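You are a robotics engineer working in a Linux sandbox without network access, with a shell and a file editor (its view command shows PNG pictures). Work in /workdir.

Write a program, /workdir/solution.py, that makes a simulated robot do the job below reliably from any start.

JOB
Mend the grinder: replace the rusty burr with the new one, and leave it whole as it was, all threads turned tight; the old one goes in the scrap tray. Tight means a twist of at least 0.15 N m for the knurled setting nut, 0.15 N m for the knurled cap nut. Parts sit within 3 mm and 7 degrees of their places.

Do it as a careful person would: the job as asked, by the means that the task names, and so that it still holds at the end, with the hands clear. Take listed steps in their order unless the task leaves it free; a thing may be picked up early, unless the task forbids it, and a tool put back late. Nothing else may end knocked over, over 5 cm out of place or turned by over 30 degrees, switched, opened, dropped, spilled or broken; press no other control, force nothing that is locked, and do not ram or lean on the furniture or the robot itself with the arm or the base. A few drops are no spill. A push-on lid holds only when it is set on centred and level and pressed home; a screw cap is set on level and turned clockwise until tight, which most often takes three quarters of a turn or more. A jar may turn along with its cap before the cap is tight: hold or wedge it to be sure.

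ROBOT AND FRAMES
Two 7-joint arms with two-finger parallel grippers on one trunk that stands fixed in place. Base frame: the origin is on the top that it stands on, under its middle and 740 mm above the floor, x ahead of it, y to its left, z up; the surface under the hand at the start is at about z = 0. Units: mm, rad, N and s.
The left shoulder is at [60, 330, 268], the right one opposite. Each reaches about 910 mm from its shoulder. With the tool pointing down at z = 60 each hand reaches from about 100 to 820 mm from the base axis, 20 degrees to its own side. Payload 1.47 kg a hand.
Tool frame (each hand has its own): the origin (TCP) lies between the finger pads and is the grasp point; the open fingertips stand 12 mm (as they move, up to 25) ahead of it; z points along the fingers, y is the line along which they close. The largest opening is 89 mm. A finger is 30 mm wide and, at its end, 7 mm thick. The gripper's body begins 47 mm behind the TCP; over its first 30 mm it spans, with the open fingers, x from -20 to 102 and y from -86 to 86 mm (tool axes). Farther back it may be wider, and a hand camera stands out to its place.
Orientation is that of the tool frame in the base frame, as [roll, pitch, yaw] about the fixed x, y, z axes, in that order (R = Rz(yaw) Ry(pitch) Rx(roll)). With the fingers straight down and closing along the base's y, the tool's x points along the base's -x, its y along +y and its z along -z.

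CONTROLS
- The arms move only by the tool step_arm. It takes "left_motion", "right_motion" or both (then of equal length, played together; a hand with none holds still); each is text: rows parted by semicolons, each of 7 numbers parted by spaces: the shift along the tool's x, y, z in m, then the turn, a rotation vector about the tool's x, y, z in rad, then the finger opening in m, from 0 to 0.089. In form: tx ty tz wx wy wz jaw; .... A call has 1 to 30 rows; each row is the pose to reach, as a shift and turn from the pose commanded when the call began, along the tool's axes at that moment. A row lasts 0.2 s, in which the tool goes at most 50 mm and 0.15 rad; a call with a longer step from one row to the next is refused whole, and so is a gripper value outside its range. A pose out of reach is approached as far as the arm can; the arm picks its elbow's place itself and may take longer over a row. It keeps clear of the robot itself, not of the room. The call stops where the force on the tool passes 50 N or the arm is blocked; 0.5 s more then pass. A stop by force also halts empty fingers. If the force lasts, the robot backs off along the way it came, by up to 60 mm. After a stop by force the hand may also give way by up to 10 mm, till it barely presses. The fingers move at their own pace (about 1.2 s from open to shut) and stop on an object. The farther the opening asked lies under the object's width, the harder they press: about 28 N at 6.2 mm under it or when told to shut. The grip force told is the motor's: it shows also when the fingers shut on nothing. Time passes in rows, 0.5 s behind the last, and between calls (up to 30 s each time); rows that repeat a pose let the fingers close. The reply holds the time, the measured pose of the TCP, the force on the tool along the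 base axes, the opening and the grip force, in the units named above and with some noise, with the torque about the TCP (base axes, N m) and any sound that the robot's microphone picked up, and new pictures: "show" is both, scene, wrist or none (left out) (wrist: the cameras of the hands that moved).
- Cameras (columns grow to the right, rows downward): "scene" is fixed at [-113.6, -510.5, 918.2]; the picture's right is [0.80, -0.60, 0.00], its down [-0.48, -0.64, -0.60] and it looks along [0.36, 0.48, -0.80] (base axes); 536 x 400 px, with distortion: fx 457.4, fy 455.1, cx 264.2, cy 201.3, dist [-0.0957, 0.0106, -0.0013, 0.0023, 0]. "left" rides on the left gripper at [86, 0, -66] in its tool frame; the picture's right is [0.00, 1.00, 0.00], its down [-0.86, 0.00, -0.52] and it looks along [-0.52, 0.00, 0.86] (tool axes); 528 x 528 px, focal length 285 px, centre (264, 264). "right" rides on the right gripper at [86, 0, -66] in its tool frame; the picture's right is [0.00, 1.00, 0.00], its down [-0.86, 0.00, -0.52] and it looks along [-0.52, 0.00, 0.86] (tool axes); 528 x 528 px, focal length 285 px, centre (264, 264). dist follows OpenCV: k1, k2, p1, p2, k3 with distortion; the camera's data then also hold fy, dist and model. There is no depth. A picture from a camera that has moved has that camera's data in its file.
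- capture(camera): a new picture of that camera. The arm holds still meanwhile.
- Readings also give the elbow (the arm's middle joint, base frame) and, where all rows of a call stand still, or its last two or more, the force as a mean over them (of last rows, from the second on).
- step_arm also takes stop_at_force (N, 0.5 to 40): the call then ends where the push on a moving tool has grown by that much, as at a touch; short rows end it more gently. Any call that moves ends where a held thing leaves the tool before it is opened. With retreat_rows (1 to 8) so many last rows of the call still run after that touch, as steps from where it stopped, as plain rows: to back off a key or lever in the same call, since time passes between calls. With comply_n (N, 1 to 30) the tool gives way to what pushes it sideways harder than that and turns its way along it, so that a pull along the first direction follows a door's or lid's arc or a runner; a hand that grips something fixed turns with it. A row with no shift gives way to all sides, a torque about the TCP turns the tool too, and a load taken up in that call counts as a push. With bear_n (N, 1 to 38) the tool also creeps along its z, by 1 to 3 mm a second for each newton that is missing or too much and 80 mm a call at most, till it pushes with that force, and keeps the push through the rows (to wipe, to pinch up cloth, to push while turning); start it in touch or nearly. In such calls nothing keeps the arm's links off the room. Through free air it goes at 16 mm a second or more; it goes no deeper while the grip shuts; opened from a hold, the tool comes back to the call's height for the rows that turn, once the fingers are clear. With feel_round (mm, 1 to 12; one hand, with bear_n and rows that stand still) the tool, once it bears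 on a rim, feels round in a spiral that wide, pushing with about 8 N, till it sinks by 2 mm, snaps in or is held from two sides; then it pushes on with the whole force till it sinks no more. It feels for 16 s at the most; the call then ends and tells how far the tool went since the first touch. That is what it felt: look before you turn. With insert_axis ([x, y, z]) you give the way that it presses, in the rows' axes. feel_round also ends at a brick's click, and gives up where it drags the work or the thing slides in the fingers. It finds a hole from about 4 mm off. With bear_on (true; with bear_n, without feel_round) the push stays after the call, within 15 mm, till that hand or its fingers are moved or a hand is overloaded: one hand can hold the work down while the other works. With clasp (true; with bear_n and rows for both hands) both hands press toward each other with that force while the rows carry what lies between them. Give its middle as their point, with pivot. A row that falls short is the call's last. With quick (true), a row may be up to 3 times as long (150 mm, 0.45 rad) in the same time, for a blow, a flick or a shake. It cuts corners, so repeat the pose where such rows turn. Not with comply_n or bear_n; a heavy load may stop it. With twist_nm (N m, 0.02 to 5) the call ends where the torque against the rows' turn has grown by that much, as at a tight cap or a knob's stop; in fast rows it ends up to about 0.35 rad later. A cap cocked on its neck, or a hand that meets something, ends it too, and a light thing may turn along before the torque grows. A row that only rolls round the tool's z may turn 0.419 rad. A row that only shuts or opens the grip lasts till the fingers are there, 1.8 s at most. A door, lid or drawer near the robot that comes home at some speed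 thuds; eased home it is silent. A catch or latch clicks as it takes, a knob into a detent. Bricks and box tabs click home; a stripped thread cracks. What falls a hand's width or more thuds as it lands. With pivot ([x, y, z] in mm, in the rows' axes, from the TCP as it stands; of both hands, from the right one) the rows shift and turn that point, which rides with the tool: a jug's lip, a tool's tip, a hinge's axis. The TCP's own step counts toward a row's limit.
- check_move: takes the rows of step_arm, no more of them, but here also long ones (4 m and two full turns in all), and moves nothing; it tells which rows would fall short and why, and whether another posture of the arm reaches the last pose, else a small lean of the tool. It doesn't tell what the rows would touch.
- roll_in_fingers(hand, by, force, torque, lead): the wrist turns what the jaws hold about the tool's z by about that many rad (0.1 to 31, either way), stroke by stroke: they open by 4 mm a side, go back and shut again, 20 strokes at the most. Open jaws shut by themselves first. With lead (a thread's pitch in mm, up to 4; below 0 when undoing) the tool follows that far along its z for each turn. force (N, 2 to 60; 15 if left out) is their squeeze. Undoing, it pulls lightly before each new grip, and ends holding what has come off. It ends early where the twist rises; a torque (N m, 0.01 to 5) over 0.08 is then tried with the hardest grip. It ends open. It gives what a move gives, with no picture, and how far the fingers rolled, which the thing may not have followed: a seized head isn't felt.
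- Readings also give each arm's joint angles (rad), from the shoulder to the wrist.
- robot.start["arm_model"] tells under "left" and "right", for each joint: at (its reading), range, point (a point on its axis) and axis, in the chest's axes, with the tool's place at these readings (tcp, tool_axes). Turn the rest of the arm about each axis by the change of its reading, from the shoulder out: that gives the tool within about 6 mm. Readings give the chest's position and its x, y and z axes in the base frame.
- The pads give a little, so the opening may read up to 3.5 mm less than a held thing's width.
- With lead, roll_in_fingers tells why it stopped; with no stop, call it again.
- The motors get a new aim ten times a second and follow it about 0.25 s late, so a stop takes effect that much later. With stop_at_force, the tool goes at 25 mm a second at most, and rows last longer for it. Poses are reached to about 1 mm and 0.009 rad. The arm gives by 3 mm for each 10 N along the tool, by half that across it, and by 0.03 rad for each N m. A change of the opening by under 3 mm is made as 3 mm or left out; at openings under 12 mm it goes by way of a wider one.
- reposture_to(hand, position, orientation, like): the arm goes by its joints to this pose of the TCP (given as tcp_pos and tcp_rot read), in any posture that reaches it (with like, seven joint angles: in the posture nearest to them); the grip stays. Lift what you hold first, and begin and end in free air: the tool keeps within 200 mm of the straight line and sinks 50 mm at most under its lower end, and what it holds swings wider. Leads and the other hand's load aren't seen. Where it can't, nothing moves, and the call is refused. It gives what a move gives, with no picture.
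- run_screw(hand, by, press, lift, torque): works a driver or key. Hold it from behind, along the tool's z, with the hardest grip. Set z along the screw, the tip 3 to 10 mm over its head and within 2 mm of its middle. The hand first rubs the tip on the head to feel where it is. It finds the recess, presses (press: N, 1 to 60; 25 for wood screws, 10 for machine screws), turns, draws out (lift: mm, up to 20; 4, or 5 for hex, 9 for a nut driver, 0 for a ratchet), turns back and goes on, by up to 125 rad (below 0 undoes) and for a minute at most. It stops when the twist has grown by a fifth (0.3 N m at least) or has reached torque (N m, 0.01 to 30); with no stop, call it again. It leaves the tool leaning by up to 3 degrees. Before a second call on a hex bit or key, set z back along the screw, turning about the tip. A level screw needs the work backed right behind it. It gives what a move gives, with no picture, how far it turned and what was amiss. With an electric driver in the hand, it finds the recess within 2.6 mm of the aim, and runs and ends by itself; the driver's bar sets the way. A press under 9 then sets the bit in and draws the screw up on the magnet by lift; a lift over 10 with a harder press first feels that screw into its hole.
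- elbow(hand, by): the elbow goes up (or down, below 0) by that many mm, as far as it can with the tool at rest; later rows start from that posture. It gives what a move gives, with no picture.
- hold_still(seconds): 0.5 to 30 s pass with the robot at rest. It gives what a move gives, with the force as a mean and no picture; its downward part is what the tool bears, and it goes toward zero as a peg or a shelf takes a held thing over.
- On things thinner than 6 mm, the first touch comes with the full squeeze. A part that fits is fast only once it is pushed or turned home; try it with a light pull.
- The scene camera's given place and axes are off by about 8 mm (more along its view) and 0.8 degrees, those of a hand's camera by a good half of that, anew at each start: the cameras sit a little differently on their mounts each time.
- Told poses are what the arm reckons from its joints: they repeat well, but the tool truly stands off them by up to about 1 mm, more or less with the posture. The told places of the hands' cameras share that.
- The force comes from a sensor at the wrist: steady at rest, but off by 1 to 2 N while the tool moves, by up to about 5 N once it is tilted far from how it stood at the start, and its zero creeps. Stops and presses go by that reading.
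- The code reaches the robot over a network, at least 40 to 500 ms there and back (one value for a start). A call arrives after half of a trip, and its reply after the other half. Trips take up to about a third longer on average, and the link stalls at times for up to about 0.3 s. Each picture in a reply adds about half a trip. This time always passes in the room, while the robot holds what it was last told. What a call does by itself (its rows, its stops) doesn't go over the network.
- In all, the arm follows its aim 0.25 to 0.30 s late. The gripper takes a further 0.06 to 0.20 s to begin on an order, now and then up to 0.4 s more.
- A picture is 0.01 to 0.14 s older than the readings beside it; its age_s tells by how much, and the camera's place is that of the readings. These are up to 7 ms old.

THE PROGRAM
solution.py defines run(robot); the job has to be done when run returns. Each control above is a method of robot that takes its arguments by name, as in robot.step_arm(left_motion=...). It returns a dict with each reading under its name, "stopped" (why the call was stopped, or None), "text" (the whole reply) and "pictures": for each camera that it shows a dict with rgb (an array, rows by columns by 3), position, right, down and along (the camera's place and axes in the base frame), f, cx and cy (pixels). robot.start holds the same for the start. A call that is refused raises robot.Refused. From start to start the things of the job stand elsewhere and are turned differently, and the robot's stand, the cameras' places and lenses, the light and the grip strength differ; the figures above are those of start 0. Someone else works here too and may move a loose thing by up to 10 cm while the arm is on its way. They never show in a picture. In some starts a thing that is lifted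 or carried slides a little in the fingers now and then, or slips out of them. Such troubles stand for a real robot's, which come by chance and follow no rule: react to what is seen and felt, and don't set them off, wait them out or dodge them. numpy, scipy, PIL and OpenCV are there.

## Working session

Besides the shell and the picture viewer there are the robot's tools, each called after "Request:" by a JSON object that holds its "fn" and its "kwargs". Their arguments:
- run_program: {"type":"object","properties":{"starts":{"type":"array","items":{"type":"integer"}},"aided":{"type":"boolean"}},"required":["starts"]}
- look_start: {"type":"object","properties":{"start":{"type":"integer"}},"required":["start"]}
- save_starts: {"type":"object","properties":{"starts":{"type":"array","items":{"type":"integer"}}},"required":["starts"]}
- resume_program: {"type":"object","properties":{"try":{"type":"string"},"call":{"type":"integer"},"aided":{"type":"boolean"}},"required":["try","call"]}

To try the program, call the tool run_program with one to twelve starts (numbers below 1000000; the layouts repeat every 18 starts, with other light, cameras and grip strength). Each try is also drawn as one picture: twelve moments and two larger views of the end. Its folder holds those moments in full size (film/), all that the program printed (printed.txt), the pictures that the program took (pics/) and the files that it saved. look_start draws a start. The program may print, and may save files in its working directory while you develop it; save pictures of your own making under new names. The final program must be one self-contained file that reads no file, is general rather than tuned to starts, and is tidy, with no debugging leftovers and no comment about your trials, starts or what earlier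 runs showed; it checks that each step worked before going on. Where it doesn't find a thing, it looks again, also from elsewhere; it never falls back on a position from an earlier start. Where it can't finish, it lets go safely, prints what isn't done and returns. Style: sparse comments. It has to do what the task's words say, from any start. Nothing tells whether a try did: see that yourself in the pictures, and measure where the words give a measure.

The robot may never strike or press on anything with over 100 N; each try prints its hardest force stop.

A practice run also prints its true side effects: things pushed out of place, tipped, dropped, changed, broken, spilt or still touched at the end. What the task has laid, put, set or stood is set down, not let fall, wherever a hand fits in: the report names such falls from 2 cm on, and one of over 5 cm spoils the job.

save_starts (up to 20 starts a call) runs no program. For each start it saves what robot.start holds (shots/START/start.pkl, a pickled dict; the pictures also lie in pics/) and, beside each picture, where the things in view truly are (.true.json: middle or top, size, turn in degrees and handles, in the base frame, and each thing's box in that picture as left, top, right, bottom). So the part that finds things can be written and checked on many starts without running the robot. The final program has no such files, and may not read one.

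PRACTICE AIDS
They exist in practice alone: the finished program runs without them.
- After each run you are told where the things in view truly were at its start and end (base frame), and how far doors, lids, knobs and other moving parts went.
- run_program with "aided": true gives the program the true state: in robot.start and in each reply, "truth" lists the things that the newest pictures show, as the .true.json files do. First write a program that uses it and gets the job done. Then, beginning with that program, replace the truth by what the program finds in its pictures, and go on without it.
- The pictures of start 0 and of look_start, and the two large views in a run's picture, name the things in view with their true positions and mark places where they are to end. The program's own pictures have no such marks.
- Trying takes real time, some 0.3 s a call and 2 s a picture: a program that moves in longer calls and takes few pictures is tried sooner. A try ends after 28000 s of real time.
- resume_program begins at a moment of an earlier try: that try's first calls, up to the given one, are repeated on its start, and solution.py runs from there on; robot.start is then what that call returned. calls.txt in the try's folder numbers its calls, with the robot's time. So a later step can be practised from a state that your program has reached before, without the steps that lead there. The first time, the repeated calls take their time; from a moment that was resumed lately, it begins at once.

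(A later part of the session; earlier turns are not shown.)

```bash
cd /workdir; sed -n 1,430p src/f_job.py
```

```text
# ---------------------------------------------------------------- the scene

SEEN = 0.4
TIGHT = 0.3
ATTEMPTS = 12


class Bench:
    """What stands where, and how the hands find it and find room."""

    def __init__(self, robot):
        self.hands = [Hand(robot, "left"), Hand(robot, "right")]
        self.hand, self.shunned = self.hands[0], None
        self.parts = grinder_parts()
        self.old_burr, _, self.hopper, _, self.crank, self.cap = self.parts
        self.new_burr = replace(self.old_burr, name="new burr", tint=STEEL)
        self.fitted = list(self.parts)
        self.table = Table()
        self.grinder = self.tray = self.mat = None

    def use_hand(self, *places):
        """The hand that best reaches the grinder and these places, with the other one out of its way."""
        wrists = np.array([at(self.grinder.p, 480)] + [at(p, 280) for p in places])

        def cost(hand):
            by_other_arm = any(flat_distance(p, hand.other_shoulder) < 175 for p in places)
            return max(650, *hand.span(wrists)) + 200 * by_other_arm + 1000 * (hand is self.shunned)

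        hand = min(self.hands, key=cost)
        if hand is not self.hand:
            self.hand.stand_by()
            self.hand = hand
            hand.raise_elbow()
        elif hand.wound:
            hand.raise_elbow()
        if not hand.calibrated:
            self.calibrate(hand)
        return hand

    def look_down(self, hand, p, z, twist=0.0):
        hand.travel(Pose(at(p, z), facing(hand.bearing(p) + twist)))
        return hand.look()

    def survey(self):
        """Look over the table till the grinder, the tray and the mat are found."""
        best = SEEN
        for x, y in ((310, 230), (270, 150), (290, 340)):
            for hand in sorted(self.hands, key=lambda h: h.side * h.pose.p[1]):
                hand.travel(Pose(np.array([x, hand.side * y, 350.0]), facing(0.0)))
            for hand in self.hands:
                view = hand.look()
                self.note_table(view)
                value, pose = search(view, replace(BOX, core=stack(self.fitted)),
                                     np.array([270, hand.side * 0.6 * y, 0]), 260, BOX_WALLS)
                if value > best:
                    best, self.grinder = value, pose
            if all(thing is not None for thing in (self.grinder, self.tray, self.mat)):
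                self.hands[1].stand_by()
                return
        raise Setback("the grinder, the tray or the mat was not found")

    def note_table(self, view):
        self.table.add(view)
        self.tray = find_patch(view, "red", 26, (110, 130)) or self.tray
        self.mat = find_patch(view, "blue", MAT_TOP, (110, 110)) or self.mat

    def calibrate(self, hand):
        """Find how the camera sits on the hand by looking at the grinder from three sides."""
        hand.jaw = 89.0
        aside = upright(self.grinder.p, hand.bearing(self.grinder.p)).place([0, hand.side * 50, 0])
        views = [self.look_down(hand, aside, 300)]
        self.find_grinder(views[0], 25)
        views += [self.look_down(hand, self.grinder.p, z, twist) for twist, z in ((1.6, 250), (-1.6, 235))]
        solids = [*stack(self.fitted), *BOX.extras]
        mount, grinder = calibrate(views, solids, self.grinder, hand.told_mount)
        if min(view.score(solids, grinder, BOX_WALLS) for view in views) < SEEN:
            raise Setback("the views of the grinder do not agree")
        hand.mount, self.grinder, hand.calibrated = mount, grinder, True
        for view in views:
            self.table.add(view)

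    def find_grinder(self, view, radius):
        for reach in (radius, 130):
            value, pose = search(view, replace(BOX, core=stack(self.fitted)), at(self.grinder.p, 0), reach, BOX_WALLS)
            if value > SEEN:
                self.grinder = upright(at(pose.p, 0), self.grinder.yaw + wrap(pose.yaw - self.grinder.yaw, BOX.period))
                return
        raise Setback("the grinder is not where it was")

    def check_grinder(self, view, but=None):
        """Bring the grinder's pose up to date, and make sure that it stands under the hand."""
        before, hand = self.grinder, self.hand
        solids = assembly([part for part in self.fitted if part is not but])
        hidden_by = BOX_WALLS + ([Placed(s, but.seated) for s in but.solids] if but in self.fitted else [])
        if hand.part:
            hidden_by += [Placed(s, before.inverse() @ view.tool @ hand.hold) for s in hand.part.solids]
        shifts = disc_of_shifts(8, 0.5)
        pose = Pose(before.p + shifts[view.scan(solids, before, shifts, hidden_by=hidden_by).argmax()], before.R)
        pose = refine([view], solids, pose, [3, 3, 0.01, 0, 0, 0.05], hidden_by=hidden_by)
        if view.score(solids, pose, hidden_by) > SEEN:
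            self.grinder = pose
        else:
            self.find_grinder(self.look_down(hand, before.p, 340), 25)
        if flat_distance(before.p, self.grinder.p) > 4:
            raise Setback("the grinder has moved")

    def others(self, part):
        """What can hide a part on the grinder, in the grinder's frame."""
        return assembly([other for other in self.fitted if other is not part]) + BOX_WALLS

    def on_grinder(self, view, part):
        """The height of a part on the shaft, or None if it is not there."""
        best, top = (SEEN, None), SHAFT_TOP - (50 if part is self.hopper else 0)
        for low in np.arange(part.seat - 1, top, 12):
            hidden_by = [Placed(solid, upright(-low * UP)) for solid in self.others(part)]
            rises = np.arange(0, 12, 0.5)
            scores = view.scan(part.shape.core, self.grinder @ upright(low * UP), np.outer(rises, UP), 0.5, 1.5, hidden_by)
            if scores.max() > best[0]:
                best = scores.max(), low + rises[scores.argmax()]
        return best[1]

    def note_yaw(self, view, part):
        """Measure how the hopper or the crank is turned on the grinder; a loose crank sags."""
        trials = [self.grinder @ Pose(part.seat * UP, rot_z(part.yaw + by) @ rot_y(sag))
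                  for by in np.arange(-0.5, 0.5, 0.03 / part.shape.period) * part.shape.period
                  for sag in (0.0, 0.13)[:1 + (part is self.crank)]]
        pose = max(trials, key=lambda trial: view.scan(part.shape.extras, trial, disc_of_shifts(1.5, 1), 1.0).max())
        pose = refine([view], part.solids, pose, [0.5, 0.5, 1, 0.02, 0.02, 0.05])
        if view.score(part.shape.extras, pose) < 0.25:
            raise Setback(f"the turn of the {part.name} could not be seen")
        part.yaw = wrap(pose.yaw - self.grinder.yaw)
        if part.home_yaw is None:
            part.home_yaw = part.yaw

    def level_at(self, view, part, p):
        """The height of what a part stands on, by the colour round its foot."""
        if p[2] > BOX_TOP / 2:
            return BOX_TOP
        angles = np.linspace(0, 2 * PI, 24)
        ring = view.project(p + (part.radius + 6) * np.c_[np.cos(angles), np.sin(angles), 0 * angles])
        for base, colour, level in ((self.mat, "blue", MAT_TOP), (self.tray, "red", TRAY_FLOOR)):
            if flat_distance(p, base.p) < 100 and view.sample(view.coloured(colour), ring).mean() > 0.3:
                return level
        return 0.0

    def spot(self, view, part, radius):
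        """Look for a standing part round its last place."""
        value, pose = search(view, part.shape, part.pose.p, radius)
        level = self.level_at(view, part, pose.p)
        if abs(level - pose.p[2]) > 2:
            value, pose = search(view, part.shape, view.on_level(view.project(pose.p), level), 6)
        part.lost = value < SEEN + 0.1
        if not part.lost:
            yaw = part.pose.yaw + wrap(pose.yaw - part.pose.yaw, part.shape.period or 2 * PI)
            part.pose = upright(at(pose.p, level), yaw)
        return not part.lost

    def loose(self, but):
        return [part for part in self.parts + [self.new_burr]
                if part.pose is not None and not part.lost and part not in (but, *self.fitted)]

    def things(self, but):
        """Points on the grinder and on each loose part whose place is known."""
        return ([self.grinder.place(cloud(assembly(self.fitted) + BOX_WALLS))]
                + [part.pose.place(part.points) for part in self.loose(but)])

    def unexplained(self, view, part):
        """The places on the table where the view shows something of a part's colour that is not accounted for."""
        odd = view.open & (part.unlike(view.tints) < 2.5) & ~(view.coloured("wood") | view.coloured("blue") | view.coloured("red"))
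        for points in self.things(part):
            cv2.fillConvexPoly(odd, cv2.convexHull(np.round(view.project(points)).astype(np.int32)), 0)
        odd = cv2.morphologyEx(odd, cv2.MORPH_OPEN, np.ones((3, 3), np.uint8))
        odd = cv2.dilate(odd, cv2.getStructuringElement(cv2.MORPH_ELLIPSE, (int(part.radius / 2 + 2) | 1,) * 2))
        places = view.on_level(np.argwhere(odd[::2, ::2])[:, ::-1] * 2, 8) - 8 * UP
        return places[self.on_ground(places) & (places[:, 0] > 45) & (np.linalg.norm(places - view.camera.p, axis=1) < 520)]

    def on_ground(self, points):
        closed = cv2.morphologyEx(self.ground().astype(np.uint8), cv2.MORPH_CLOSE, np.ones((11, 11), np.uint8))
        return closed[self.table.cells(points)] > 0

    def ground(self):
        """The cells of the table that hold nothing but known things."""
        known = self.table.disc(self.grinder.p, 95) | self.table.disc(self.tray.p, 95) | self.table.disc(self.mat.p, 85)
        patches = cv2.morphologyEx((self.table.bare | known).astype(np.uint8), cv2.MORPH_OPEN, np.ones((5, 5), np.uint8))
        labels = cv2.connectedComponents(patches)[1]
        return labels == labels[self.table.cells(self.grinder.p)]

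    def locate(self, part):
        """Find a part that has been dropped or moved, however it lies; weak leads wait till a round of looks is over."""
        near = [(part.pose.p, 234, twist) for twist in (0.0, 2.1, -2.1)]
        over = [(self.grinder.p, 240, twist) for twist in (0.0, 1.6, -1.6)]
        wide = [(np.array([300, y, 0]), 340, twist) for y in (0, 250, -250) for twist in (1.5, -1.5)]
        rejected = []
        for looks in (over, near, wide) if flat_distance(part.pose.p, self.grinder.p) < 70 else (near, over, wide):
            leads = []
            for look in looks:
                view = self.look_round(*look)
                if look is over[0] and self.fits_next(part) and self.on_grinder(view, part) is not None:
                    self.fitted.append(part)
                    part.lost = False
                    return
                self.note_table(view)
                leads = sorted(leads + self.leads(view, part, looks is over), key=lambda lead: -lead[0])
                tries = len(rejected) + 4
                for value, place in leads:
                    fresh = sum(np.linalg.norm(place - other) < 15 for other in rejected) < 1 + (value > SEEN)
                    if fresh and value > (0.2 if look is looks[-1] else 0.45) and len(rejected) < tries:
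                        if self.inspect(part, place):
                            return
                        rejected.append(place)
        raise Missing(f"the {part.name} was not found")

    def leads(self, view, part, on_top):
        """The places, with their scores, where a view may show a part: on the table and, if asked, on the grinder."""
        fits = guesses([view], part, self.unexplained(view, part))
        if on_top and self.hopper not in self.fitted:
            top = disc_of_shifts(64, 2)
            top = top[np.linalg.norm(top, axis=1) > 28 + 0.3 * part.radius]
            fits += guesses([view], part, self.grinder.place(top + BOX_TOP * UP))
        return [(value, middle_of(part, pose)) for value, pose in self.weigh([view], part, fits)[:3]]

    def weigh(self, views, part, fits):
        """Fits, best first, with marks off for a wrong colour, an echo, running into a known thing and lying on clutter."""
        solids = ([Placed(solid, self.grinder) for solid in assembly(self.fitted) + BOX_WALLS]
                  + [Placed(wall, self.tray) for wall in TRAY[1:]]
                  + [Placed(solid, other.pose) for other in self.loose(part) for solid in other.solids])

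        def doubt(pose):
            points = pose.place(part.points)
            unlike = min(part.unlike(np.median(view.sample(view.tints, view.project(points)), axis=0)) for view in views)
            inside = np.any([solid.contains(points) for solid in solids], axis=0).mean()
            return (0.015 * max(0, unlike ** 2 - 2) + 0.8 * max(0, echo(views, part, pose) - 0.18)
                    + 2 * inside + 0.15 * (1 - self.on_ground(points).mean()))

        return sorted(((value - doubt(pose), pose) for value, pose in fits), key=lambda fit: -fit[0])

    def look_round(self, p, z, twist):
        """Look down from over a place, or from as near to it as there is room."""
        hand = self.use_hand(p)
        hand.jaw = 89.0
        options = [Pose(np.array([x, p[1], z]), facing(hand.bearing(p) + twist)) for x in np.arange(max(p[0], 140), 130, -40.0)]
        hand.travel(self.roomiest(hand, options, 89.0, extra=lambda pose: flat_distance(pose.p, p)))
        return hand.look()

    def fits_next(self, part):
        return len(self.fitted) == (0 if part.shape is BURR else self.parts.index(part))

    def inspect(self, part, place):
        """Look at a place from close by and from two sides; tells if the part rests there."""
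        hand, views, things = self.use_hand(place), [], np.vstack(self.things(part))
        hand.jaw = 89.0
        options = [Pose(at(place, place[2] + z), facing(hand.bearing(place) + twist))
                   for twist in np.arange(-2.4, 2.5, 0.3) for z in np.array([70, 110, 160, 220]) + np.ptp(part.points[:, 2])]

        def cost(pose):
            sight = np.linspace(place + 10 * UP, pose.place(hand.mount.p), 12)[1:9]
            gap = np.linalg.norm(things[::3, None] - sight, axis=2).min()
            again = any(abs(wrap(pose.yaw - view.tool.yaw)) < 1.3 for view in views)
            return pose.p[2] / 2 + 6 * max(0, 20 - gap) + 300 * again

        for _ in range(2):
            with suppress(OutOfReach):
                hand.travel(self.roomiest(hand, options, 89.0, extra=cost))
                views.append(hand.look())
                views[-1].cover(things, place + 10 * UP)
        if not views:
            return False
        place = at(place, self.level_at(views[0], part, place))
        fits = guesses(views, part, place + disc_of_shifts(25, 1.5), 3.0, 2000)
        value, pose = self.weigh(views, part, [(value - 0.03 * np.clip(abs(middle_of(part, pose)[2] - place[2]) - 2, 0, 7), pose)
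                                               for value, pose in fits])[0]
        if value < (0.8 * SEEN if part.tint is STEEL else SEEN):      # steel mirrors the table
            return False
        if part.shape is SETTING_NUT and pose.R[:, 2] @ part.pose.R[:, 2] < 0:
            pose = part.upended(pose)       # its two sides look alike
        part.pose = pose if pose.tilt > 0.3 else upright(at(pose.p, self.level_at(views[0], part, pose.p)), pose.yaw)
        if part is self.hopper and pose.tilt <= 0.3:
            self.spot(views[-1], part, 6)
        part.lost = False
        return True

    def crowding(self, but):
        flat = [self.tray.place(cloud(TRAY)), self.mat.place(cloud(MAT))]
        return self.table.crowding(self.ground(), self.things(but) + flat)

    def roomiest(self, hand, options, opening, but=None, extra=lambda pose: 0.0, then=None):
        """Of some poses for the tool, the one within reach that has most room and strains the arm least.

        If `then` is given, the pose that lies so far from it counts as well.
        """
        crowding, points = self.crowding(but), hand.points(opening)

        def stages(pose):
            return [pose, pose @ then] if then else [pose]

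        def cost(pose):
            twist = abs(wrap(pose.yaw - hand.bearing(pose.p)))
            strain = max(hand.strain(pose.place(WRIST)), hand.strain(at(pose.place(WRIST), 480)))
            tries = sum(flat_distance(b.p, pose.p) < 15 and np.linalg.norm(turn_between(b.R, pose.R)) < 0.25
                        for b in hand.blocked)
            return crowding(pose.place(points)) + strain + 10 * twist + 500 * (twist > 2.75) + 400 * tries

        ranked = sorted(((sum(map(cost, stages(pose))) + extra(pose), pose) for pose in options), key=lambda item: item[0])
        for value, pose in ranked[:30]:
            if value < math.inf and all(map(hand.can_reach, stages(pose))):
                return pose
        raise OutOfReach(f"the {hand.name} hand does not reach there")

    def parking(self, hand, tool, twists, then=None):
        """A pose on a bare place near the grinder, for a tool pose that puts the held part on the origin."""
        covered = ~(self.table.bare & self.ground()) | self.table.disc(self.tray.p, 75) | self.table.disc(self.mat.p, 65)
        for points in self.things(hand.part):
            covered[self.table.cells(points)] = True
        room = cv2.distanceTransform((~covered).astype(np.uint8), cv2.DIST_L2, 5) * self.table.CELL
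        places = self.table.points[46:112:4, 60:260:4].reshape(-1, 3)
        footprint = (tool @ hand.hold).place(hand.part.points[::5])
        poses = [upright(p, hand.bearing(p) + twist) for p in places[room[self.table.cells(places)] > 30] for twist in twists]

        def cost(pose):
            place = pose @ tool.inverse()
            gap = room[self.table.cells(place.place(footprint))].min()
            cramp = max(0, 230 - min(flat_distance(place.p, other.shoulder) for other in self.hands))
            return 0.4 * flat_distance(pose.p, self.grinder.p) + 0.04 * max(0, 85 - gap) ** 2 + 1000 * (gap < 10) + 3 * cramp

        options = sorted((pose @ tool for pose in poses), key=lambda pose: cost(pose) + hand.strain(pose.place(WRIST)))
        return self.roomiest(hand, options[:400], hand.gripped + 20, hand.part, cost, then)


# ---------------------------------------------------------------- the job

class Repair(Bench):
    def __init__(self, robot):
        super().__init__(robot)
        self.plan = ([(self.take_off, part) for part in reversed(self.parts)]
                     + [(self.put_on, part) for part in [self.new_burr] + self.parts[1:]]
                     + [(self.line_up, self.crank), (self.tighten, self.cap)])
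        self.corrections = 0

    def run(self):
        self.persist(self.survey)
        self.persist(self.note_crank)
        searches = 2
        while self.plan:
            try:
                self.persist(self.hand.raise_elbow)
                self.persist(*self.plan[0])
                self.plan.pop(0)
            except Missing:
                if self.hopper.lost or not searches:
                    raise
                searches -= 1
                self.plan_search()

    def plan_search(self):
        """A part that is nowhere to be seen may be in or under the hopper, so that has to go."""
        (step, missing), above = self.plan[0], self.fitted[2:]
        dig = [(self.take_off, part) for part in [*reversed(above), missing]]
        if self.hopper not in self.fitted:
            self.plan.insert(0, (self.move_aside, self.hopper))
        elif step == self.put_on:
            self.plan = dig + [(self.put_on, part) for part in above] + self.plan
        else:
            self.plan = dig + self.plan[len(dig):]

    def persist(self, step, *arguments):
        self.shunned = None
        for attempt in range(ATTEMPTS):
            try:
                if attempt:
                    self.back_off()
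                if self.hand is self.shunned and self.hand.part:
                    self.park(self.hand)
                return step(*arguments)
            except Setback as setback:
                print(setback)
                if attempt == ATTEMPTS - 1 or isinstance(setback, Missing):
                    raise
                if isinstance(setback, OutOfReach) or attempt % 4 == 3:
                    self.shunned = self.hand

    def back_off(self):
        hand = self.hand
        if hand.part in self.fitted:
            hand.let_go()
        elif not hand.part and hand.opening > 3 and hand.jaw < 45:
            hand.set_jaw(min(89.0, max(hand.opening + 10, 45.0)))
        if hand.shortfalls > 3:
            hand.work_free()
        try:
            self.rise(hand)
        except OutOfReach:
            hand.shy_away()
            self.rise(hand)

    def leave(self):
        """Set down what is still held, and clear the hands."""
        for last_resort in (False, False, True):
            try:
                self.back_off()
                if self.hand.part and not last_resort:
                    self.park(self.hand)
                return self.hand.stand_by()
            except Setback as setback:
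                print(setback)

    def note_crank(self):
        hand = self.use_hand()
        view = self.look_down(hand, self.grinder.p, 270, 0.8)
        self.check_grinder(view, self.crank)
        self.note_yaw(view, self.crank)
        self.hopper.yaw = self.crank.yaw

    # ------------------------------------------------------------ handling

    def best_grip(self, hand, part, pose, leans=()):
        """The tool's axes for gripping a standing part; other leans than its own serve only where it is hemmed in."""
        headings = pose.yaw + np.array([0, PI]) if part.shape.period else hand.bearing(pose.p) + np.arange(-10, 11) * 0.25

        def cost(grip):
            """A part that is not round fixes the tool's twist on the grinder, too."""
            on_grinder = grip.yaw - pose.yaw + self.grinder.yaw + (part.home_yaw or part.yaw)
            twist = abs(wrap(on_grinder - hand.bearing(self.grinder.p))) if part.shape.period else 0
            off = abs(lean_of(grip.R) - part.lean)
            return 10 * twist + 400 * (twist > 2.75) + 120 * (off > 0.01) + 100 * off

        options = [grip_pose(part, pose.p, facing(heading, lean)) for heading in headings for lean in (part.lean, *leans)]
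        return self.roomiest(hand, options, part.width + 12, part, cost).R

    def close_in(self, hand, goal, slack=3.0):
        """Go straight down to a grip."""
```

```bash
cd /workdir; sed -n 431,852p src/f_job.py
```

```text
        hand.move(Pose(at(goal.p, hand.pose.p[2]), goal.R), rest=3)
        hand.tare = hand.force
        if hand.lower(goal, 4, slack):
            hand.shift(UP)

    def grip(self, hand, part, pose, axes):
        hand.jaw = part.width + 12
        self.close_in(hand, grip_pose(part, pose.p, axes))
        hand.shut_on(part)
        hand.hold = hand.measured.inverse() @ pose
        hand.hold.p[1] = 0.0

    def check_hold(self, hand, view):
        """Measure how the part sits in the fingers; tells whether it sits as it was taken."""
        part, pivot, before = hand.part, np.array([0, 0, 18.0]), view.tool @ hand.hold
        shifts = disc_of_shifts(10, 0.5)[:, [0, 2, 1]] @ view.tool.R.T
        trials, give = [], 0.003 if part is self.cap else 0.03     # a dome's outline does not show its tilt
        for tilt in np.arange(-10, 11, 2) * give:
            pose = view.tool @ Pose(pivot - rot_y(tilt) @ pivot, rot_y(tilt)) @ hand.hold
            scores = view.scan(part.solids, pose, shifts, spacing=1.5) - 0.006 * np.linalg.norm(shifts, axis=1)
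            trials.append((scores.max() - 0.3 * abs(tilt), Pose(pose.p + shifts[scores.argmax()], pose.R)))
        pose = max(trials, key=lambda trial: trial[0])[1]
        pose = refine([view], part.solids, pose, [1, 0.3, 1, 0.005, give, 0.05 * bool(part.shape.period)], view.tool)
        if view.score(part.solids, pose) < 0.3:
            return False
        sunk = before.p[2] - pose.p[2]
        if abs(sunk) < 2.5:
            # The camera judges distance less well than the height at the grip was known.
            ray = pose.place(part.points.mean(axis=0)) - view.camera.p
            pose = Pose(pose.p + 0.8 * sunk * ray / ray[2], pose.R)
        hand.hold = view.tool.inverse() @ pose
        askew = math.acos(min(1.0, (facing(0, part.lean) @ hand.hold.R)[2, 2]))
        return abs(sunk) < 5 and askew < (0.06 if part.pitch else 0.2)

    def rise(self, hand):
        """Go straight up, giving way where the held part binds on the shaft."""
        for _ in range(5):
            if not hand.move(hand.high(hand.pose), step=5, stop_at_force=6):
                return
            hand.shift(0.15 * at(hand.force, 0) - 2 * UP)
        raise Setback("the hand could not rise freely")

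    def take(self, part, to=None):
        """Get a part into a hand, standing, from wherever it is."""
        places = [] if to is None else [to]
        for _ in range(10):
            if self.hand.part is part:
                return self.hand
            if self.hand.part:
                self.park(self.hand)
            if part in self.fitted:
                self.lift_off(self.use_hand(*places), part)
            elif part.lost:
                self.locate(part)
            elif part is self.crank and part.pose.tilt > 2.4:
                self.topple(self.use_hand(part.pose.p), part)
            elif part.pose.tilt > 0.3:
                self.stand_up(self.use_hand(part.pose.p), part)
            else:
                self.pick_up(self.use_hand(part.pose.p, *places), part)
        raise Setback(f"the {part.name} could not be taken")

    def pick_up(self, hand, part):
        before = part.pose
        try:
            axes = self.best_grip(hand, part, before, (0.6, 0.3, 0.0, -0.3, -0.6))
        except OutOfReach:
            return self.stand_up(hand, part)
        if self.hemmed_in(hand, part, grip_pose(part, before.p, axes), part.width + 12):
            return self.stand_up(hand, part) if part is self.crank else self.make_room(hand, part)
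        hand.jaw = part.width + 20
        hand.travel(grip_pose(part, before.p + 45 * UP, axes))
        if self.spot(hand.look(), part, 14) and flat_distance(before.p, part.pose.p) < 6:
            self.grip(hand, part, part.pose, rot_z(part.pose.yaw - before.yaw) @ axes if part.shape.period else axes)
            hand.shift(15 * UP, step=8)
            if abs(lean_of(axes) - part.lean) > 0.01:
                self.park(hand)

    def stand_up(self, hand, part):
        """Take a part in any way that serves and set it down in the open, tipped toward its foot if there is room for that."""
        pose, grips = part.pose, list(side_grips(part))
        least = min((tipping(part, grip)[0] for grip in grips), default=0.0)

        def cost(grip):
            gap = tipping(part, grip)[0] - least
            return 300 * gap + 30 * abs(lean_of(grip.R)) if gap < 0.25 else 350 + 150 * abs(lean_of(grip.R))

        goal = self.roomiest(hand, grips, part.shape.girth, part, cost)
        if self.hemmed_in(hand, part, goal, part.shape.girth):
            return self.make_room(hand, part)
        if cost(goal) < 350:
            lean, then = tipping(part, goal)[1], None
        else:
            lean = lean_of(goal.R)
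            then = goal.inverse() @ min(grips, key=lambda grip: cost(grip) + abs(wrap(grip.yaw - goal.yaw)))
        hand.jaw = part.shape.girth
        hand.travel(Pose(goal.p + (np.ptp(pose.place(part.points)[:, 2]) + 20) * UP, goal.R))
        part.lost = True
        self.close_in(hand, goal, 7.0)
        hand.shut_on(part, anyhow=True)
        hand.hold = hand.measured.inverse() @ pose
        hand.shift(15 * UP, step=8)
        tool = Pose(np.zeros(3), facing(0, lean))
        tool = Pose(-middle_of(part, tool @ hand.hold), tool.R)
        try:
            self.set_down(hand, self.parking(hand, tool, (-1.8, -1.5, -1.2, 1.2, 1.5, 1.8), then), 20.0)
        except Setback:
            if hand.part:
                self.set_down(hand, goal, 20.0)
            raise
        finally:
            part.lost = True

    def hemmed_in(self, hand, part, grip, opening):
        tried = any(flat_distance(pose.p, grip.p) < 30 for pose in hand.blocked)
        on_table = middle_of(part, part.pose)[2] < 20 and flat_distance(part.pose.p, self.tray.p) > 60
        return on_table and self.crowding(part)(grip.place(hand.points(opening))) > (60 if tried else 600)

    def make_room(self, hand, part):
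        if self.hopper in self.loose(part) and flat_distance(self.hopper.pose.p, middle_of(part, part.pose)) < 105:
            self.move_aside(self.hopper)
            part.lost = True
        else:
            self.push(hand, part, middle_of(part, part.pose), np.arange(0, 2 * PI, PI / 18), 0, 75)

    def move_aside(self, part):
        hand = self.take(part)
        self.table.bare &= ~self.table.disc(part.pose.p, 50)
        self.park(hand)

    def topple(self, hand, crank):
        """Push a crank that stands on its knob over on its side."""
        knob = at(crank.pose.place([68, 0, 0]), middle_of(crank, crank.pose)[2])
        self.push(hand, crank, knob, crank.pose.yaw + np.add.outer([0, PI], [-0.3, 0, 0.3]).ravel(), 25, 50)

    def push(self, hand, part, foot, headings, height, far):
        """Push a part toward more room with the shut fingers, which pass at a height over a point on the ground."""
        points, crowding = part.pose.place(part.points), self.crowding(part)
        met = points[np.linalg.norm(points[:, :2] - foot[:2], axis=1) < (20 if height else math.inf)]
        options, stroke = [], upright([0, far, 0])
        for heading, lean in product(headings, (-0.9, -0.6, -0.3, 0.0, 0.3, 0.6)):
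            R = facing(heading, lean)
            tip = foot + (((met - foot) @ R[:, 1]).min() - 13) * R[:, 1] + max(height, 3 + 15 * abs(math.sin(lean))) * UP
            options.append(Pose(tip - fingertip(0) * R[:, 2], R))

        def cost(pose):
            way, halfway = pose.R[:, 1], pose.place(hand.points(0.0) + stroke.p / 2)
            return (crowding(halfway) + sum(crowding(points + share * far * way) for share in (0.3, 0.6, 0.9)) / 3
                    - 3 * flat_distance(foot + 0.9 * far * way, self.grinder.p) + 50 * abs(lean_of(pose.R)))

        start = self.roomiest(hand, options, 0.0, part, cost, stroke)
        hand.jaw, part.lost = 0.0, True
        hand.travel(Pose(start.p + 45 * UP, start.R))
        hand.lower(start, 4, 5.0)
        hand.move(hand.pose @ stroke, step=4, stop_at_force=4)
        hand.shift(3 * UP - 8 * start.R[:, 1])
        part.pose = upright(at(hand.pose.place([0, 30, 25]), 0))

    def set_down(self, hand, goal, slack=12.0):
        """Lower the held part till it touches, near this pose of the tool, and let go."""
        part = hand.part
        hand.travel(Pose(goal.p + 42 * UP, goal.R))
        touched = hand.shift(-32 * UP, step=5, stop_at_force=3) or hand.shift(-18 * UP, step=2, stop_at_force=3)
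        if not touched or hand.measured.p[2] > goal.p[2] + slack:
            self.table.bare &= ~self.table.disc(hand.held.p, 30)
            raise Setback(f"the {part.name} did not meet the surface where it should")
        hand.let_go()
        hand.shift(-48 * hand.pose.R[:, 2])

    def stand_on(self, hand, foot, heading):
        """Stand the held part on a point, and see that it stays there."""
        part = hand.part
        hand.travel(hand.pose_for(foot + 42 * UP, heading))
        self.check_hold(hand, hand.look())
        self.set_down(hand, hand.pose_for(foot, heading))
        part.pose = upright(at(part.pose.p, foot[2]), part.pose.yaw)
        if not self.spot(hand.look(), part, 10):
            raise Setback(f"the {part.name} does not stand where it was put")

    def park(self, hand):
        goal = self.parking(hand, hand.pose_for(np.zeros(3), 0.0), np.arange(-2.0, 2.1, 0.5))
        self.stand_on(hand, at((goal @ hand.hold).p, 0), goal.yaw)

    # ------------------------------------------------------------ taking apart

    def take_off(self, part):
        if part is self.old_burr:
            self.scrap(self.take(part, self.tray.p))
        else:
            self.park(self.take(part))

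    def hover(self, hand, part, axes):
        """Look at the grinder from above it, ready to go down on a part; gives the view."""
        hand.jaw = part.width + 20
        hand.travel(grip_pose(part, at(self.grinder.p, CLEAR_HEIGHT + 3 - part.tip), axes))
        view = hand.look()
        self.check_grinder(view, part)
        return view

    def lift_off(self, hand, part):
        before = self.grinder @ part.seated
        axes = self.best_grip(hand, part, before)
        view = self.hover(hand, part, axes)
        height = self.on_grinder(view, part) or part.seat
        if height < part.seat + 4 and not part.pitch:
            height = part.seat
        if part.shape.period:
            self.note_yaw(view, part)
            axes = rot_z(wrap(self.grinder.yaw + part.yaw - before.yaw, PI)) @ axes
        if part.pitch:
            hand.spin(-hand.STROKE - hand.roll)
            axes = facing(hand.pose.yaw)
        try:
            self.grip(hand, part, self.grinder @ upright(height * UP, part.yaw), axes)
        except Setback:
            if self.on_grinder(view, part) is None:
                self.fitted.remove(part)
                part.pose, part.lost = self.grinder, True
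            raise
        if part.pitch:
            self.unscrew(hand, part)
        self.fitted.remove(part)
        part.lost = False
        try:
            self.rise(hand)
        except Setback:
            if hand.part:
                self.fitted.append(part)
            raise

    def unscrew(self, hand, part):
        for _ in range(12):
            angle = hand.STROKE - hand.roll
            level = hand.pose.p[2] + part.pitch * angle / (2 * PI)
            hand.spin(angle, level + 1 - hand.pose.p[2], rest=3)
            if not self.threaded(hand):
                return
            hand.regrip(at(self.grinder.p, level), -hand.STROKE)
        raise Setback(f"the {part.name} did not come free")

    def threaded(self, hand):
        """Pull lightly to feel whether the nut is held by its thread."""
        start = hand.measured.p[2]
        for _ in range(5):
            if hand.force[2] - hand.tare[2] < -2.0:
                return True
            if hand.measured.p[2] > start + 2.5:
                return False
            hand.shift(1.2 * UP, rest=3)
        return True

    def scrap(self, hand):
        part = hand.part
        for twist, z in ((0.0, 260), (1.3, 300), (-1.3, 300), (0.0, 310)):
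            heading = hand.bearing(self.tray.p) + twist
            hand.travel(hand.high(Pose(upright(self.tray.p, heading).place([50, 0, z]), facing(heading, part.lean))))
            tray = find_patch(hand.look(), "red", 26, (110, 130))
            if tray:
                break
        else:
            raise Setback("the scrap tray was not found")
        self.tray, foot = tray, tray.place(TRAY_FLOOR * UP)
        self.stand_on(hand, foot, heading_of(self.best_grip(hand, part, upright(foot))))
        if part.pose.p[2] != TRAY_FLOOR or flat_distance(part.pose.p, tray.p) > 35:
            raise Setback("the rusty burr is not in the tray")

    # ------------------------------------------------------------ putting together

    def put_on(self, part):
        if part.pose is None:
            self.find_spare(part)
        if self.hand.part is part:
            self.park(self.hand)    # after a setback it needs a fresh grip
            if part.pitch and part.misses > 1:
                part.pose, part.misses = part.upended(part.pose), 0     # a nut goes on one way up only
        hand = self.take(part)
        self.slip_on(hand, part)
        if part.pitch:
            self.screw_on(hand, part, tight=part is not self.cap)
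        else:
            self.fitted.append(part)
        hand.release()
        self.verify(hand, part)

    def find_spare(self, part):
        hand = self.use_hand(self.mat.p)
        hand.jaw = 89.0
        part.pose = upright(at(self.mat.p, MAT_TOP))
        self.spot(self.look_down(hand, self.mat.p, 150), part, 60)

    def verify(self, hand, part):
        """See that a part sits at its height and is turned as it was."""
        view = hand.look()
        self.check_grinder(view, part)
        height = self.on_grinder(view, part)
        if height is None:
            view = self.hover(hand, part, facing(hand.bearing(self.grinder.p), part.lean))
            height = self.on_grinder(view, part)
        if height is None or abs(height - part.seat) > (6 if part is self.crank else 3):
            raise Setback(f"the {part.name} does not sit in its place")
        if part.shape.period:
            self.note_yaw(view, part)
            if abs(wrap(part.yaw - part.home_yaw - part.drag, part.shape.period)) > 0.07:
                raise Setback(f"the {part.name} is not turned as it was")

    def slip_on(self, hand, part):
        """Lower the held part over the shaft till it rests on its seat or on the start of its thread."""
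        if part.shape.period:
            part.yaw = part.home_yaw + part.drag
            heading = hand.heading_for(self.grinder.yaw + part.yaw)
        else:
            heading = heading_of(self.best_grip(hand, part, self.grinder @ part.seated))
        hand.travel(hand.pose_for(at(self.grinder.p, CLEAR_HEIGHT), heading))
        view = hand.look()
        if not self.check_hold(hand, view):
            raise Setback(f"the {part.name} did not sit well in the fingers")
        self.check_grinder(view)
        if part.shape.period:
            heading = hand.heading_for(self.grinder.yaw + part.yaw)
        if part.pitch:
            hand.spin(hand.STROKE - hand.roll)
            heading = hand.pose.yaw
        rest, entry = part.seat + part.thread, SHAFT_TOP - (50 if part is self.hopper else 0)
        level, offset = entry + 4, np.zeros(3)
        for attempt in range(12):
            hand.move(hand.pose_for(at(self.grinder.p + offset, level), heading), rest=3)
            if level > entry:
                hand.tare = hand.force
            hand.shift((rest - 6 - level) * UP, step=3, stop_at_force=4 if level > entry else 7)
            if hand.held.p[2] < min(rest + 4, entry - 1.7):
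                return
            level, push = hand.held.p[2] + 3, at(hand.force - hand.tare, 0)
            hand.shift(3 * UP)
            if level < entry:
                offset = at(hand.held.p - self.grinder.p, 0) + 0.12 * push + rot_z(2.4 * attempt) @ [1 + 0.15 * attempt, 0, 0]
            elif np.linalg.norm(push) > 0.7 and np.linalg.norm(offset) < 2.5:
                offset = offset + push / np.linalg.norm(push)
            else:
                offset = rot_z(2.4 * attempt) @ [1.5 + 0.12 * attempt, 0, 0]
        part.misses += 1
        raise Setback(f"the {part.name} did not go over the shaft")

    def screw_on(self, hand, part, tight):
        about = at(hand.hold.p, 0)
        for stroke in range(14):
            angle, rate = hand.STROKE + hand.roll, 0.25 if stroke < 5 and not hand.held.p[2] < part.seat + 1.5 else 0.1
            firm = hand.spin(-angle, -part.pitch * angle / (2 * PI), rate, about, twist_nm=0.1)
            level = hand.pose.p[2]
            if part not in self.fitted:
                if not firm and not self.threaded(hand):
                    part.misses += 1
                    raise Setback(f"the thread of the {part.name} did not catch")
                self.fitted.append(part)
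            if firm and (not tight or self.twist_home(hand)):
                if hand.held.p[2] > part.seat + 3.5:
                    raise Setback(f"the {part.name} binds before it is down")
                return
            hand.regrip(at(self.grinder.p, level), hand.STROKE)
            about = np.zeros(3)
        raise Setback(f"the {part.name} did not tighten")

    def twist_home(self, hand):
        """Turn in small steps, reading the twist at rest; where the fingers slip, a little less has to do."""
        most = 0.0
        for _ in range(16):
            if most > TIGHT or hand.roll < -hand.STROKE - 0.15:
                break
            hand.spin(-0.05, rest=2)
            most = max(most, hand.torque[2])
        return most > 0.7 * TIGHT

    def crank_error(self, hand):
        heading = self.grinder.yaw + self.crank.home_yaw
        heading += PI * (abs(wrap(heading - hand.bearing(self.grinder.p))) > PI / 2)
        self.note_yaw(self.hover(hand, self.cap, facing(heading)), self.crank)
        return wrap(self.crank.yaw - self.crank.home_yaw)

    def grip_cap(self, hand, roll):
        self.hover(hand, self.cap, facing(hand.pose.yaw))
        hand.spin(roll - hand.roll)
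        self.grip(hand, self.cap, self.grinder @ self.cap.seated, facing(hand.pose.yaw))

    def line_up(self, crank):
        """Where the crank stands askew, ease the cap nut and shut the fingers round the knob's place."""
        hand = self.use_hand()
        while self.corrections < 5 and not -0.035 < self.crank_error(hand) < 0.065:
            self.corrections += 1
            home = self.grinder @ upright(crank.seat * UP, crank.home_yaw + 0.035)
            grips = [grip_pose(crank, home.place([72, 0, 17]), facing(home.yaw + side)) for side in (0, PI)]
            grip = self.roomiest(hand, grips, 60.0)
            self.grip_cap(hand, min(hand.roll, 1.5))
            hand.spin(1.0, 0.2, 0.1, rest=1)
            hand.release()
            hand.jaw = 80.0
            hand.travel(hand.high(grip))
            self.close_in(hand, grip)
            hand.set_jaw(24.0)
            hand.set_jaw(45.0)
            self.grip_cap(hand, hand.STROKE)
            self.screw_on(hand, self.cap, tight=False)
            hand.release()

    def tighten(self, cap):
        hand = self.use_hand()
        self.grip_cap(hand, hand.STROKE)
        self.screw_on(hand, cap, tight=True)
        hand.release()
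        self.verify(hand, cap)
        if abs(self.crank_error(hand)) > 0.08:
            if self.corrections < 3:
                self.plan += [(self.line_up, self.crank), (self.tighten, cap)]
            else:
                print("Not done: the crank is not turned as it was")


def run(robot):
    repair = Repair(robot)
    try:
        repair.run()
    except Setback:
        print("Not done:", ", ".join(f"{step.__name__.replace('_', ' ')} the {part.name}" for step, part in repair.plan))
    repair.leave()
```

```bash
cd /workdir; cat src/z_debug.py dev/build.sh dev/g.sh dev/ed.py dev/d2.py dev/t14.py
```

```text
# ---- development hooks
import pickle as _pk, traceback as _tb, functools as _ft
np.set_printoptions(suppress=True, precision=1, linewidth=250)
_LOG = open("log.txt", "w"); _S = dict(n=0, t=0.0, calls=0, truth={}, depth=0, step='')
_NAMES = {"hopper": "brass hopper", "crank": "grinder crank", "setting nut": "knurled setting nut", "cap nut": "knurled cap nut"}
def _log(*a):
    _LOG.write("%4d %6.1f " % (_S['calls'], _S['t']) + " ".join(str(x) for x in a) + "\n"); _LOG.flush()
_print = print
def print(*a):
    _log("!!", *a); _print("c%d t%.0f" % (_S['calls'], _S['t']), _S['step'], *a)
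def _P(P): return "%s y%.1f t%.1f" % (P.p, math.degrees(P.yaw), math.degrees(P.tilt))
def _T(name):
    t = _S['truth'].get(_NAMES.get(name, name))
    return "TRUE[%s y%s t%s z%s]" % (t['centre'][:2], t['yaw'], t['tilt'], t['foot_top_z']) if t else ""
class _Robot:
    def __init__(s, r): s.r = r; s.start = r.start; s.Refused = r.Refused
    def __getattr__(s, k):
        def call(**kw):
            _S['calls'] += 1
            r = getattr(s.r, k)(**kw); _S['t'] = r.get('clock', _S['t']); _S['reply'] = r
            if k == 'capture': _S['truth'] = {t['name']: t for t in r.get('truth') or []}
            if k == 'check_move' and 'fall short' in r['text']: _log('check', r['text'][:130])
            if k in ('elbow', 'reposture_to'): _log(k, kw['hand'], r[kw['hand'] + '_joint angles'], r['stopped'] or '')
            if k == 'step_arm':
                h = 'left' if 'left_motion' in kw else 'right'; rows = kw[h + '_motion'].split(';'); l = np.array(rows[-1].split(), float)
                st = (r['stopped'] or '').replace('the force on the tool changed by as much as was asked', 'touch').replace("; the commanded pose now lies on the row's line, as far along as the tool got", '')
                _log("   mv", h[0], len(rows), l[:3] * 1000, "%.2f" % l[5], "->", r[h + '_tcp_pos'], "q[%s]" % " ".join("%.2f" % q for q in r[h + '_joint angles']), "F", np.array(r.get(h + '_mean force', r[h + '_ft_force'])), "Tz", r[h + '_torque'][2], "o", r[h + '_opening'], st[:250],
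                     *([x for x in r['text'].split('\n') if 'ound' in x or 'heard' in x or 'microphone' in x][:1]))
            return r
        return call
_look = Hand.look
def _look2(self):
    v = _look(self); _S['n'] += 1; name = "%03d_%s" % (_S['n'], self.name[0]); p = _S['reply']['pictures'][self.name]
    _pk.dump({'pic': {k: x for k, x in p.items() if k != 'rgb'}, 'truth': _S['truth'], 'tool': tuple(v.tool), 'mount': tuple(self.mount), 'open': self.opening, 'step': _S['step'],
              'part': self.part and self.part.name, 'hold': self.hold and tuple(self.hold), 'grinder': _S['job'].grinder and tuple(_S['job'].grinder), 'fitted': [(q.name, q.yaw) for q in _S['job'].fitted],
              'loose': [(q.name, tuple(q.pose)) for q in _S['job'].loose(None)], 'bare': np.packbits(_S['job'].table.bare), 'tray': _S['job'].tray and tuple(_S['job'].tray), 'mat': _S['job'].mat and tuple(_S['job'].mat)}, open(name + '.pkl', 'wb'))
    cv2.imwrite(name + '.png', p['rgb'][..., ::-1]); _log("look", name, v.tool.p); return v
Hand.look = _look2
def _trace(owner, name, after=None):
    f = getattr(owner, name) if owner else globals()[name]
    @_ft.wraps(f)
    def g(*a, **k):
        if not after:
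            label = name + " " + " ".join(x.name for x in a if isinstance(x, Part)); _log("==", label)
            if name in ('take_off', 'put_on', 'line_up', 'tighten'): _S['step'] = label
        r = f(*a, **k)
        if after: _log(name, after(r, *a))
        return r
    setattr(owner, name, g) if owner else globals().__setitem__(name, g)
for _n in "move_aside take_off put_on pick_up stand_on lift_off unscrew slip_on screw_on scrap back_off push topple stand_up locate inspect verify plan_search leave line_up tighten".split(): _trace(Repair, _n)
_trace(None, 'search', lambda r, v, sh, ar, rad, *a: "r%d %.2f %s" % (rad, r[0], _P(r[1])))
_trace(None, 'guesses', lambda r, v, p, pl, *a: "n%d " % len(pl) + " | ".join("%.2f %s t%.0f" % (x[0], middle_of(p, x[1])[:2].round(), math.degrees(x[1].tilt)) for x in r[:3]) + " " + _T(p.name))
_trace(Repair, 'weigh', lambda r, s, v, p, f: " | ".join("%.2f %s t%.0f" % (x[0], middle_of(p, x[1]).round(), math.degrees(x[1].tilt)) for x in r[:3]))
_trace(Repair, 'inspect', lambda r, s, p, pl: "%s %s %s mid %s %s" % (p.name, r, _P(p.pose), middle_of(p, p.pose), _T(p.name)))
_trace(Repair, 'calibrate', lambda r, s, h: "%s mount %s %s grinder %s %s" % (h.name, h.mount.p - h.told_mount.p, np.degrees(turn_between(h.told_mount.R, h.mount.R)), _P(s.grinder), _T('hand grinder')))
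_trace(Repair, 'check_grinder', lambda r, s, v, *a: "%s %s" % (_P(s.grinder), _T('hand grinder')))
_trace(Repair, 'on_grinder', lambda r, s, v, p: "%s %s %s" % (p.name, r, _T(p.name)))
_trace(Repair, 'note_yaw', lambda r, s, v, p: "%s %.1f %s" % (p.name, math.degrees(wrap(p.yaw + s.grinder.yaw)), _T(p.name)))
_trace(Repair, 'spot', lambda r, s, v, p, *a: "%s %s %s %s" % (p.name, r, _P(p.pose), _T(p.name)))
_trace(Repair, 'roomiest', lambda r, s, h, o, *a: '%s n%d %s tw %.1f lean %.1f' % (h.name, len(o), r.p, wrap(r.yaw - h.bearing(r.p)), lean_of(r.R)))
_trace(Repair, 'check_hold', lambda r, s, h, v: "%s %s hold %s %.2f world %s %s" % (h.part.name, r, h.hold.p, v.score(h.part.solids, v.tool @ h.hold), _P(v.tool @ h.hold), _T(h.part.name)))
_trace(Repair, 'parking', lambda r, s, h, *a: "%s %s tw %.1f crowd %.0f" % (h.part.name, r.p, wrap(r.yaw - h.bearing(r.p)), s.crowding(h.part)(r.place(h.points(40)))))
_trace(Repair, 'best_grip', lambda r, s, h, p, f, *a: "%s %s tw %.1f lean %.2f crowd %.0f" % (h.name, p.name, wrap(heading_of(r) - h.bearing(f.p)), lean_of(r), s.crowding(p)(grip_pose(p, f.p, r).place(h.points(p.width + 12)))))
_init = Repair.__init__
def _init2(self, robot): _S['job'] = self; _init(self, robot)
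Repair.__init__ = _init2
_run = run
def run(robot):
    try: _run(_Robot(robot))
    except Exception:
        _log(_tb.format_exc()); _print(_tb.format_exc()[-500:])
    _print("end t%.0f calls %d" % (_S['t'], _S['calls']))
#!/bin/bash
cd /workdir
python3 - "$@" <<'P'
import glob,sys
fs=sorted(glob.glob('src/[a-y]_*.py'))+([] if 'final' in sys.argv else ['src/z_debug.py'])+[a for a in sys.argv[1:] if a.endswith('.py')]
open('solution.py','w').write('\n\n\n'.join(open(f).read().strip('\n') for f in fs)+'\n')
P
python3 -m py_compile solution.py && wc -l solution.py
g () 
{ 
    dev/lg.sh $1 $2 $3 "${4:-.}" 400 | grep -vE "^ *[0-9]+ [0-9.]+ (check |look)" | sed -E 's/^ *([0-9]+) [0-9.]+ /\1 /; s/ Tz [-0-9.]+//; s/mv ([lr]) /\1/; s/ -> /→/' | cut -c1-${5:-130}
}
q () 
{ 
    awk -v a=$2 -v b=$3 '$1>=a && $1<=b' runs/$1/log.txt | grep -E "${4:-.}" | grep -vE "^ *[0-9]+ +[0-9.]+ (check |look)" | sed -E 's/^ *([0-9]+) +[0-9.]+ +/\1 /; s/ Tz [-0-9.]+//; s/mv ([lr]) /\1/; s/ -> /→/; s/ +/ /g' | cut -c1-${5:-150}
}
def sub(f,a,b,n=1):
    s=open(f).read(); assert s.count(a)>=1,(f,a); assert n is None or s.count(a)==n,(f,a,s.count(a)); open(f,'w').write(s.replace(a,b))
def between(f,a,b,new):
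    s=open(f).read(); i=s.index(a); j=s.index(b,i+1) if b else len(s); open(f,'w').write(s[:i]+new+s[j:])
A,B,C,D,H,J,Z=['src/'+x+'.py' for x in 'a_geo b_parts c_view d_find e_hand f_job z_debug'.split()]
import pickle,glob,os,sys,time
for f in sorted(glob.glob('src/[a-y]_*.py')): exec(compile(open(f).read(),f,'exec'))
np.set_printoptions(suppress=True,precision=2,linewidth=200)
NOM=Pose(np.array([86.5,0,-66.2]),np.c_[[0,1,0],[-0.8558,0,-0.5173],[-0.5173,0,0.8558]])
def campose(p):
    R=np.c_[p['right'],p['down'],p['along']]; u,_,v=np.linalg.svd(R); return Pose(np.array(p['position'],float),u@v)
def load(f,mount=None):
    d=pickle.load(open(f,'rb')); p=d['pic']
    if 'rgb' not in p: p['rgb']=cv2.imread(f[:-4]+'.png')[...,::-1]
    if 'last' in d: op=d['last']['left_opening']; T={t['name']:t for t in d['truth'] or []}
    else: op=d['open']; T=d['truth']
    if mount is None: mount=Pose(*d['mount']) if 'mount' in d else NOM
    v=View(p,Pose(*d['tool']) if 'tool' in d else campose(p)@NOM.inverse(),mount,op); v.T=T; v.name=f; v.d=d; return v
def overlay(v,items,sc=3,half=None,gain=None):
    g=gain or 170/np.percentile(v.rgb,80)
    im=cv2.resize(np.clip(255*(v.rgb[...,::-1]*g/255)**0.7,0,255).astype(np.uint8),None,fx=sc,fy=sc,interpolation=cv2.INTER_CUBIC)
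    P=[]
    for it in items:
        _,px,_=v.edges(it[0],it[1],1.5,it[2] if len(it)>2 else ()); P.append(px)
        for q in px: cv2.circle(im,tuple(int(x) for x in (q+0.5)*sc),1,(0,255,0),-1)
    if half:
        P=np.vstack(P); c=((P.min(0)+P.max(0))/2*sc).astype(int); im=cv2.getRectSubPix(im,(2*half,2*half),(float(c[0]),float(c[1])))
    return im
def sheet(ims,cols,out):
    while len(ims)%cols: ims=ims+[ims[0]*0]
    cv2.imwrite(out,np.vstack([np.hstack(ims[i:i+cols]) for i in range(0,len(ims),cols)]))
class FakeRobot:
    start=pickle.load(open('shots/0/start.pkl','rb'))
def job(v):
    J=Repair(FakeRobot()); d=v.d; P={p.name:p for p in J.parts+[J.new_burr]}; J.P=P
    J.grinder=Pose(*d['grinder']); J.fitted=[P[n] for n,_ in d['fitted']]
    for n,y in d['fitted']: P[n].yaw=y
    for n,q in d['loose']: P[n].pose=Pose(*q)
    J.table.bare=np.unpackbits(d['bare'])[:180*320].reshape(180,320)>0; J.tray=Pose(*d['tray']); J.mat=Pose(*d['mat']); return J
exec(open('dev/d2.py').read())
import re
NM={"hopper": "brass hopper", "crank": "grinder crank", "setting nut": "knurled setting nut", "cap nut": "knurled cap nut"}
def views_of(run,name,c0,c1=1e9):
    out=[]
    for l in open(f'runs/{run}/log.txt'):
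        m=re.match(r'\s*(\d+)\s+\S+ look (\S+)',l)
        if m and c0<=int(m[1])<=c1:
            d=pickle.load(open(f'runs/{run}/{m[2]}.pkl','rb')); t=d['truth'].get(NM.get(name,name))
            if t: out.append((f'runs/{run}/{m[2]}.pkl',np.array(t['centre']),d))
    return out
def crop(v,p,size=90,px=256,mask=None):
    c=v.project(p); half=size/2*v.f/np.linalg.norm(p-v.camera.p)
    g=170/np.percentile(v.rgb,80); im=np.clip(255*(v.rgb[...,::-1]*g/255)**0.7,0,255).astype(np.uint8) if mask is None else np.dstack([mask*255]*3).astype(np.uint8)
    s=px/2/half; M=np.array([[s,0,px/2-s*c[0]],[0,s,px/2-s*c[1]]]); im=cv2.warpAffine(im,M,(px,px),flags=cv2.INTER_CUBIC)
    cv2.putText(im,v.name[-9:-4],(3,14),0,0.45,(0,255,0)); return im
if __name__=='__main__' and len(sys.argv)>1:
    ims=[]
    for a in sys.argv[1:]:
        run,name,c0=a.split(':'); vs=views_of(run,name,int(c0)); 
        pick=[vs[0]]+sorted(vs[1:],key=lambda x:np.linalg.norm(x[2]['tool'][0]-x[1]))[:2]
        for f,p,d in pick:
            v=load(f); ims.append(crop(v,p,120))
    sheet(ims,6,'v/a.png')
```

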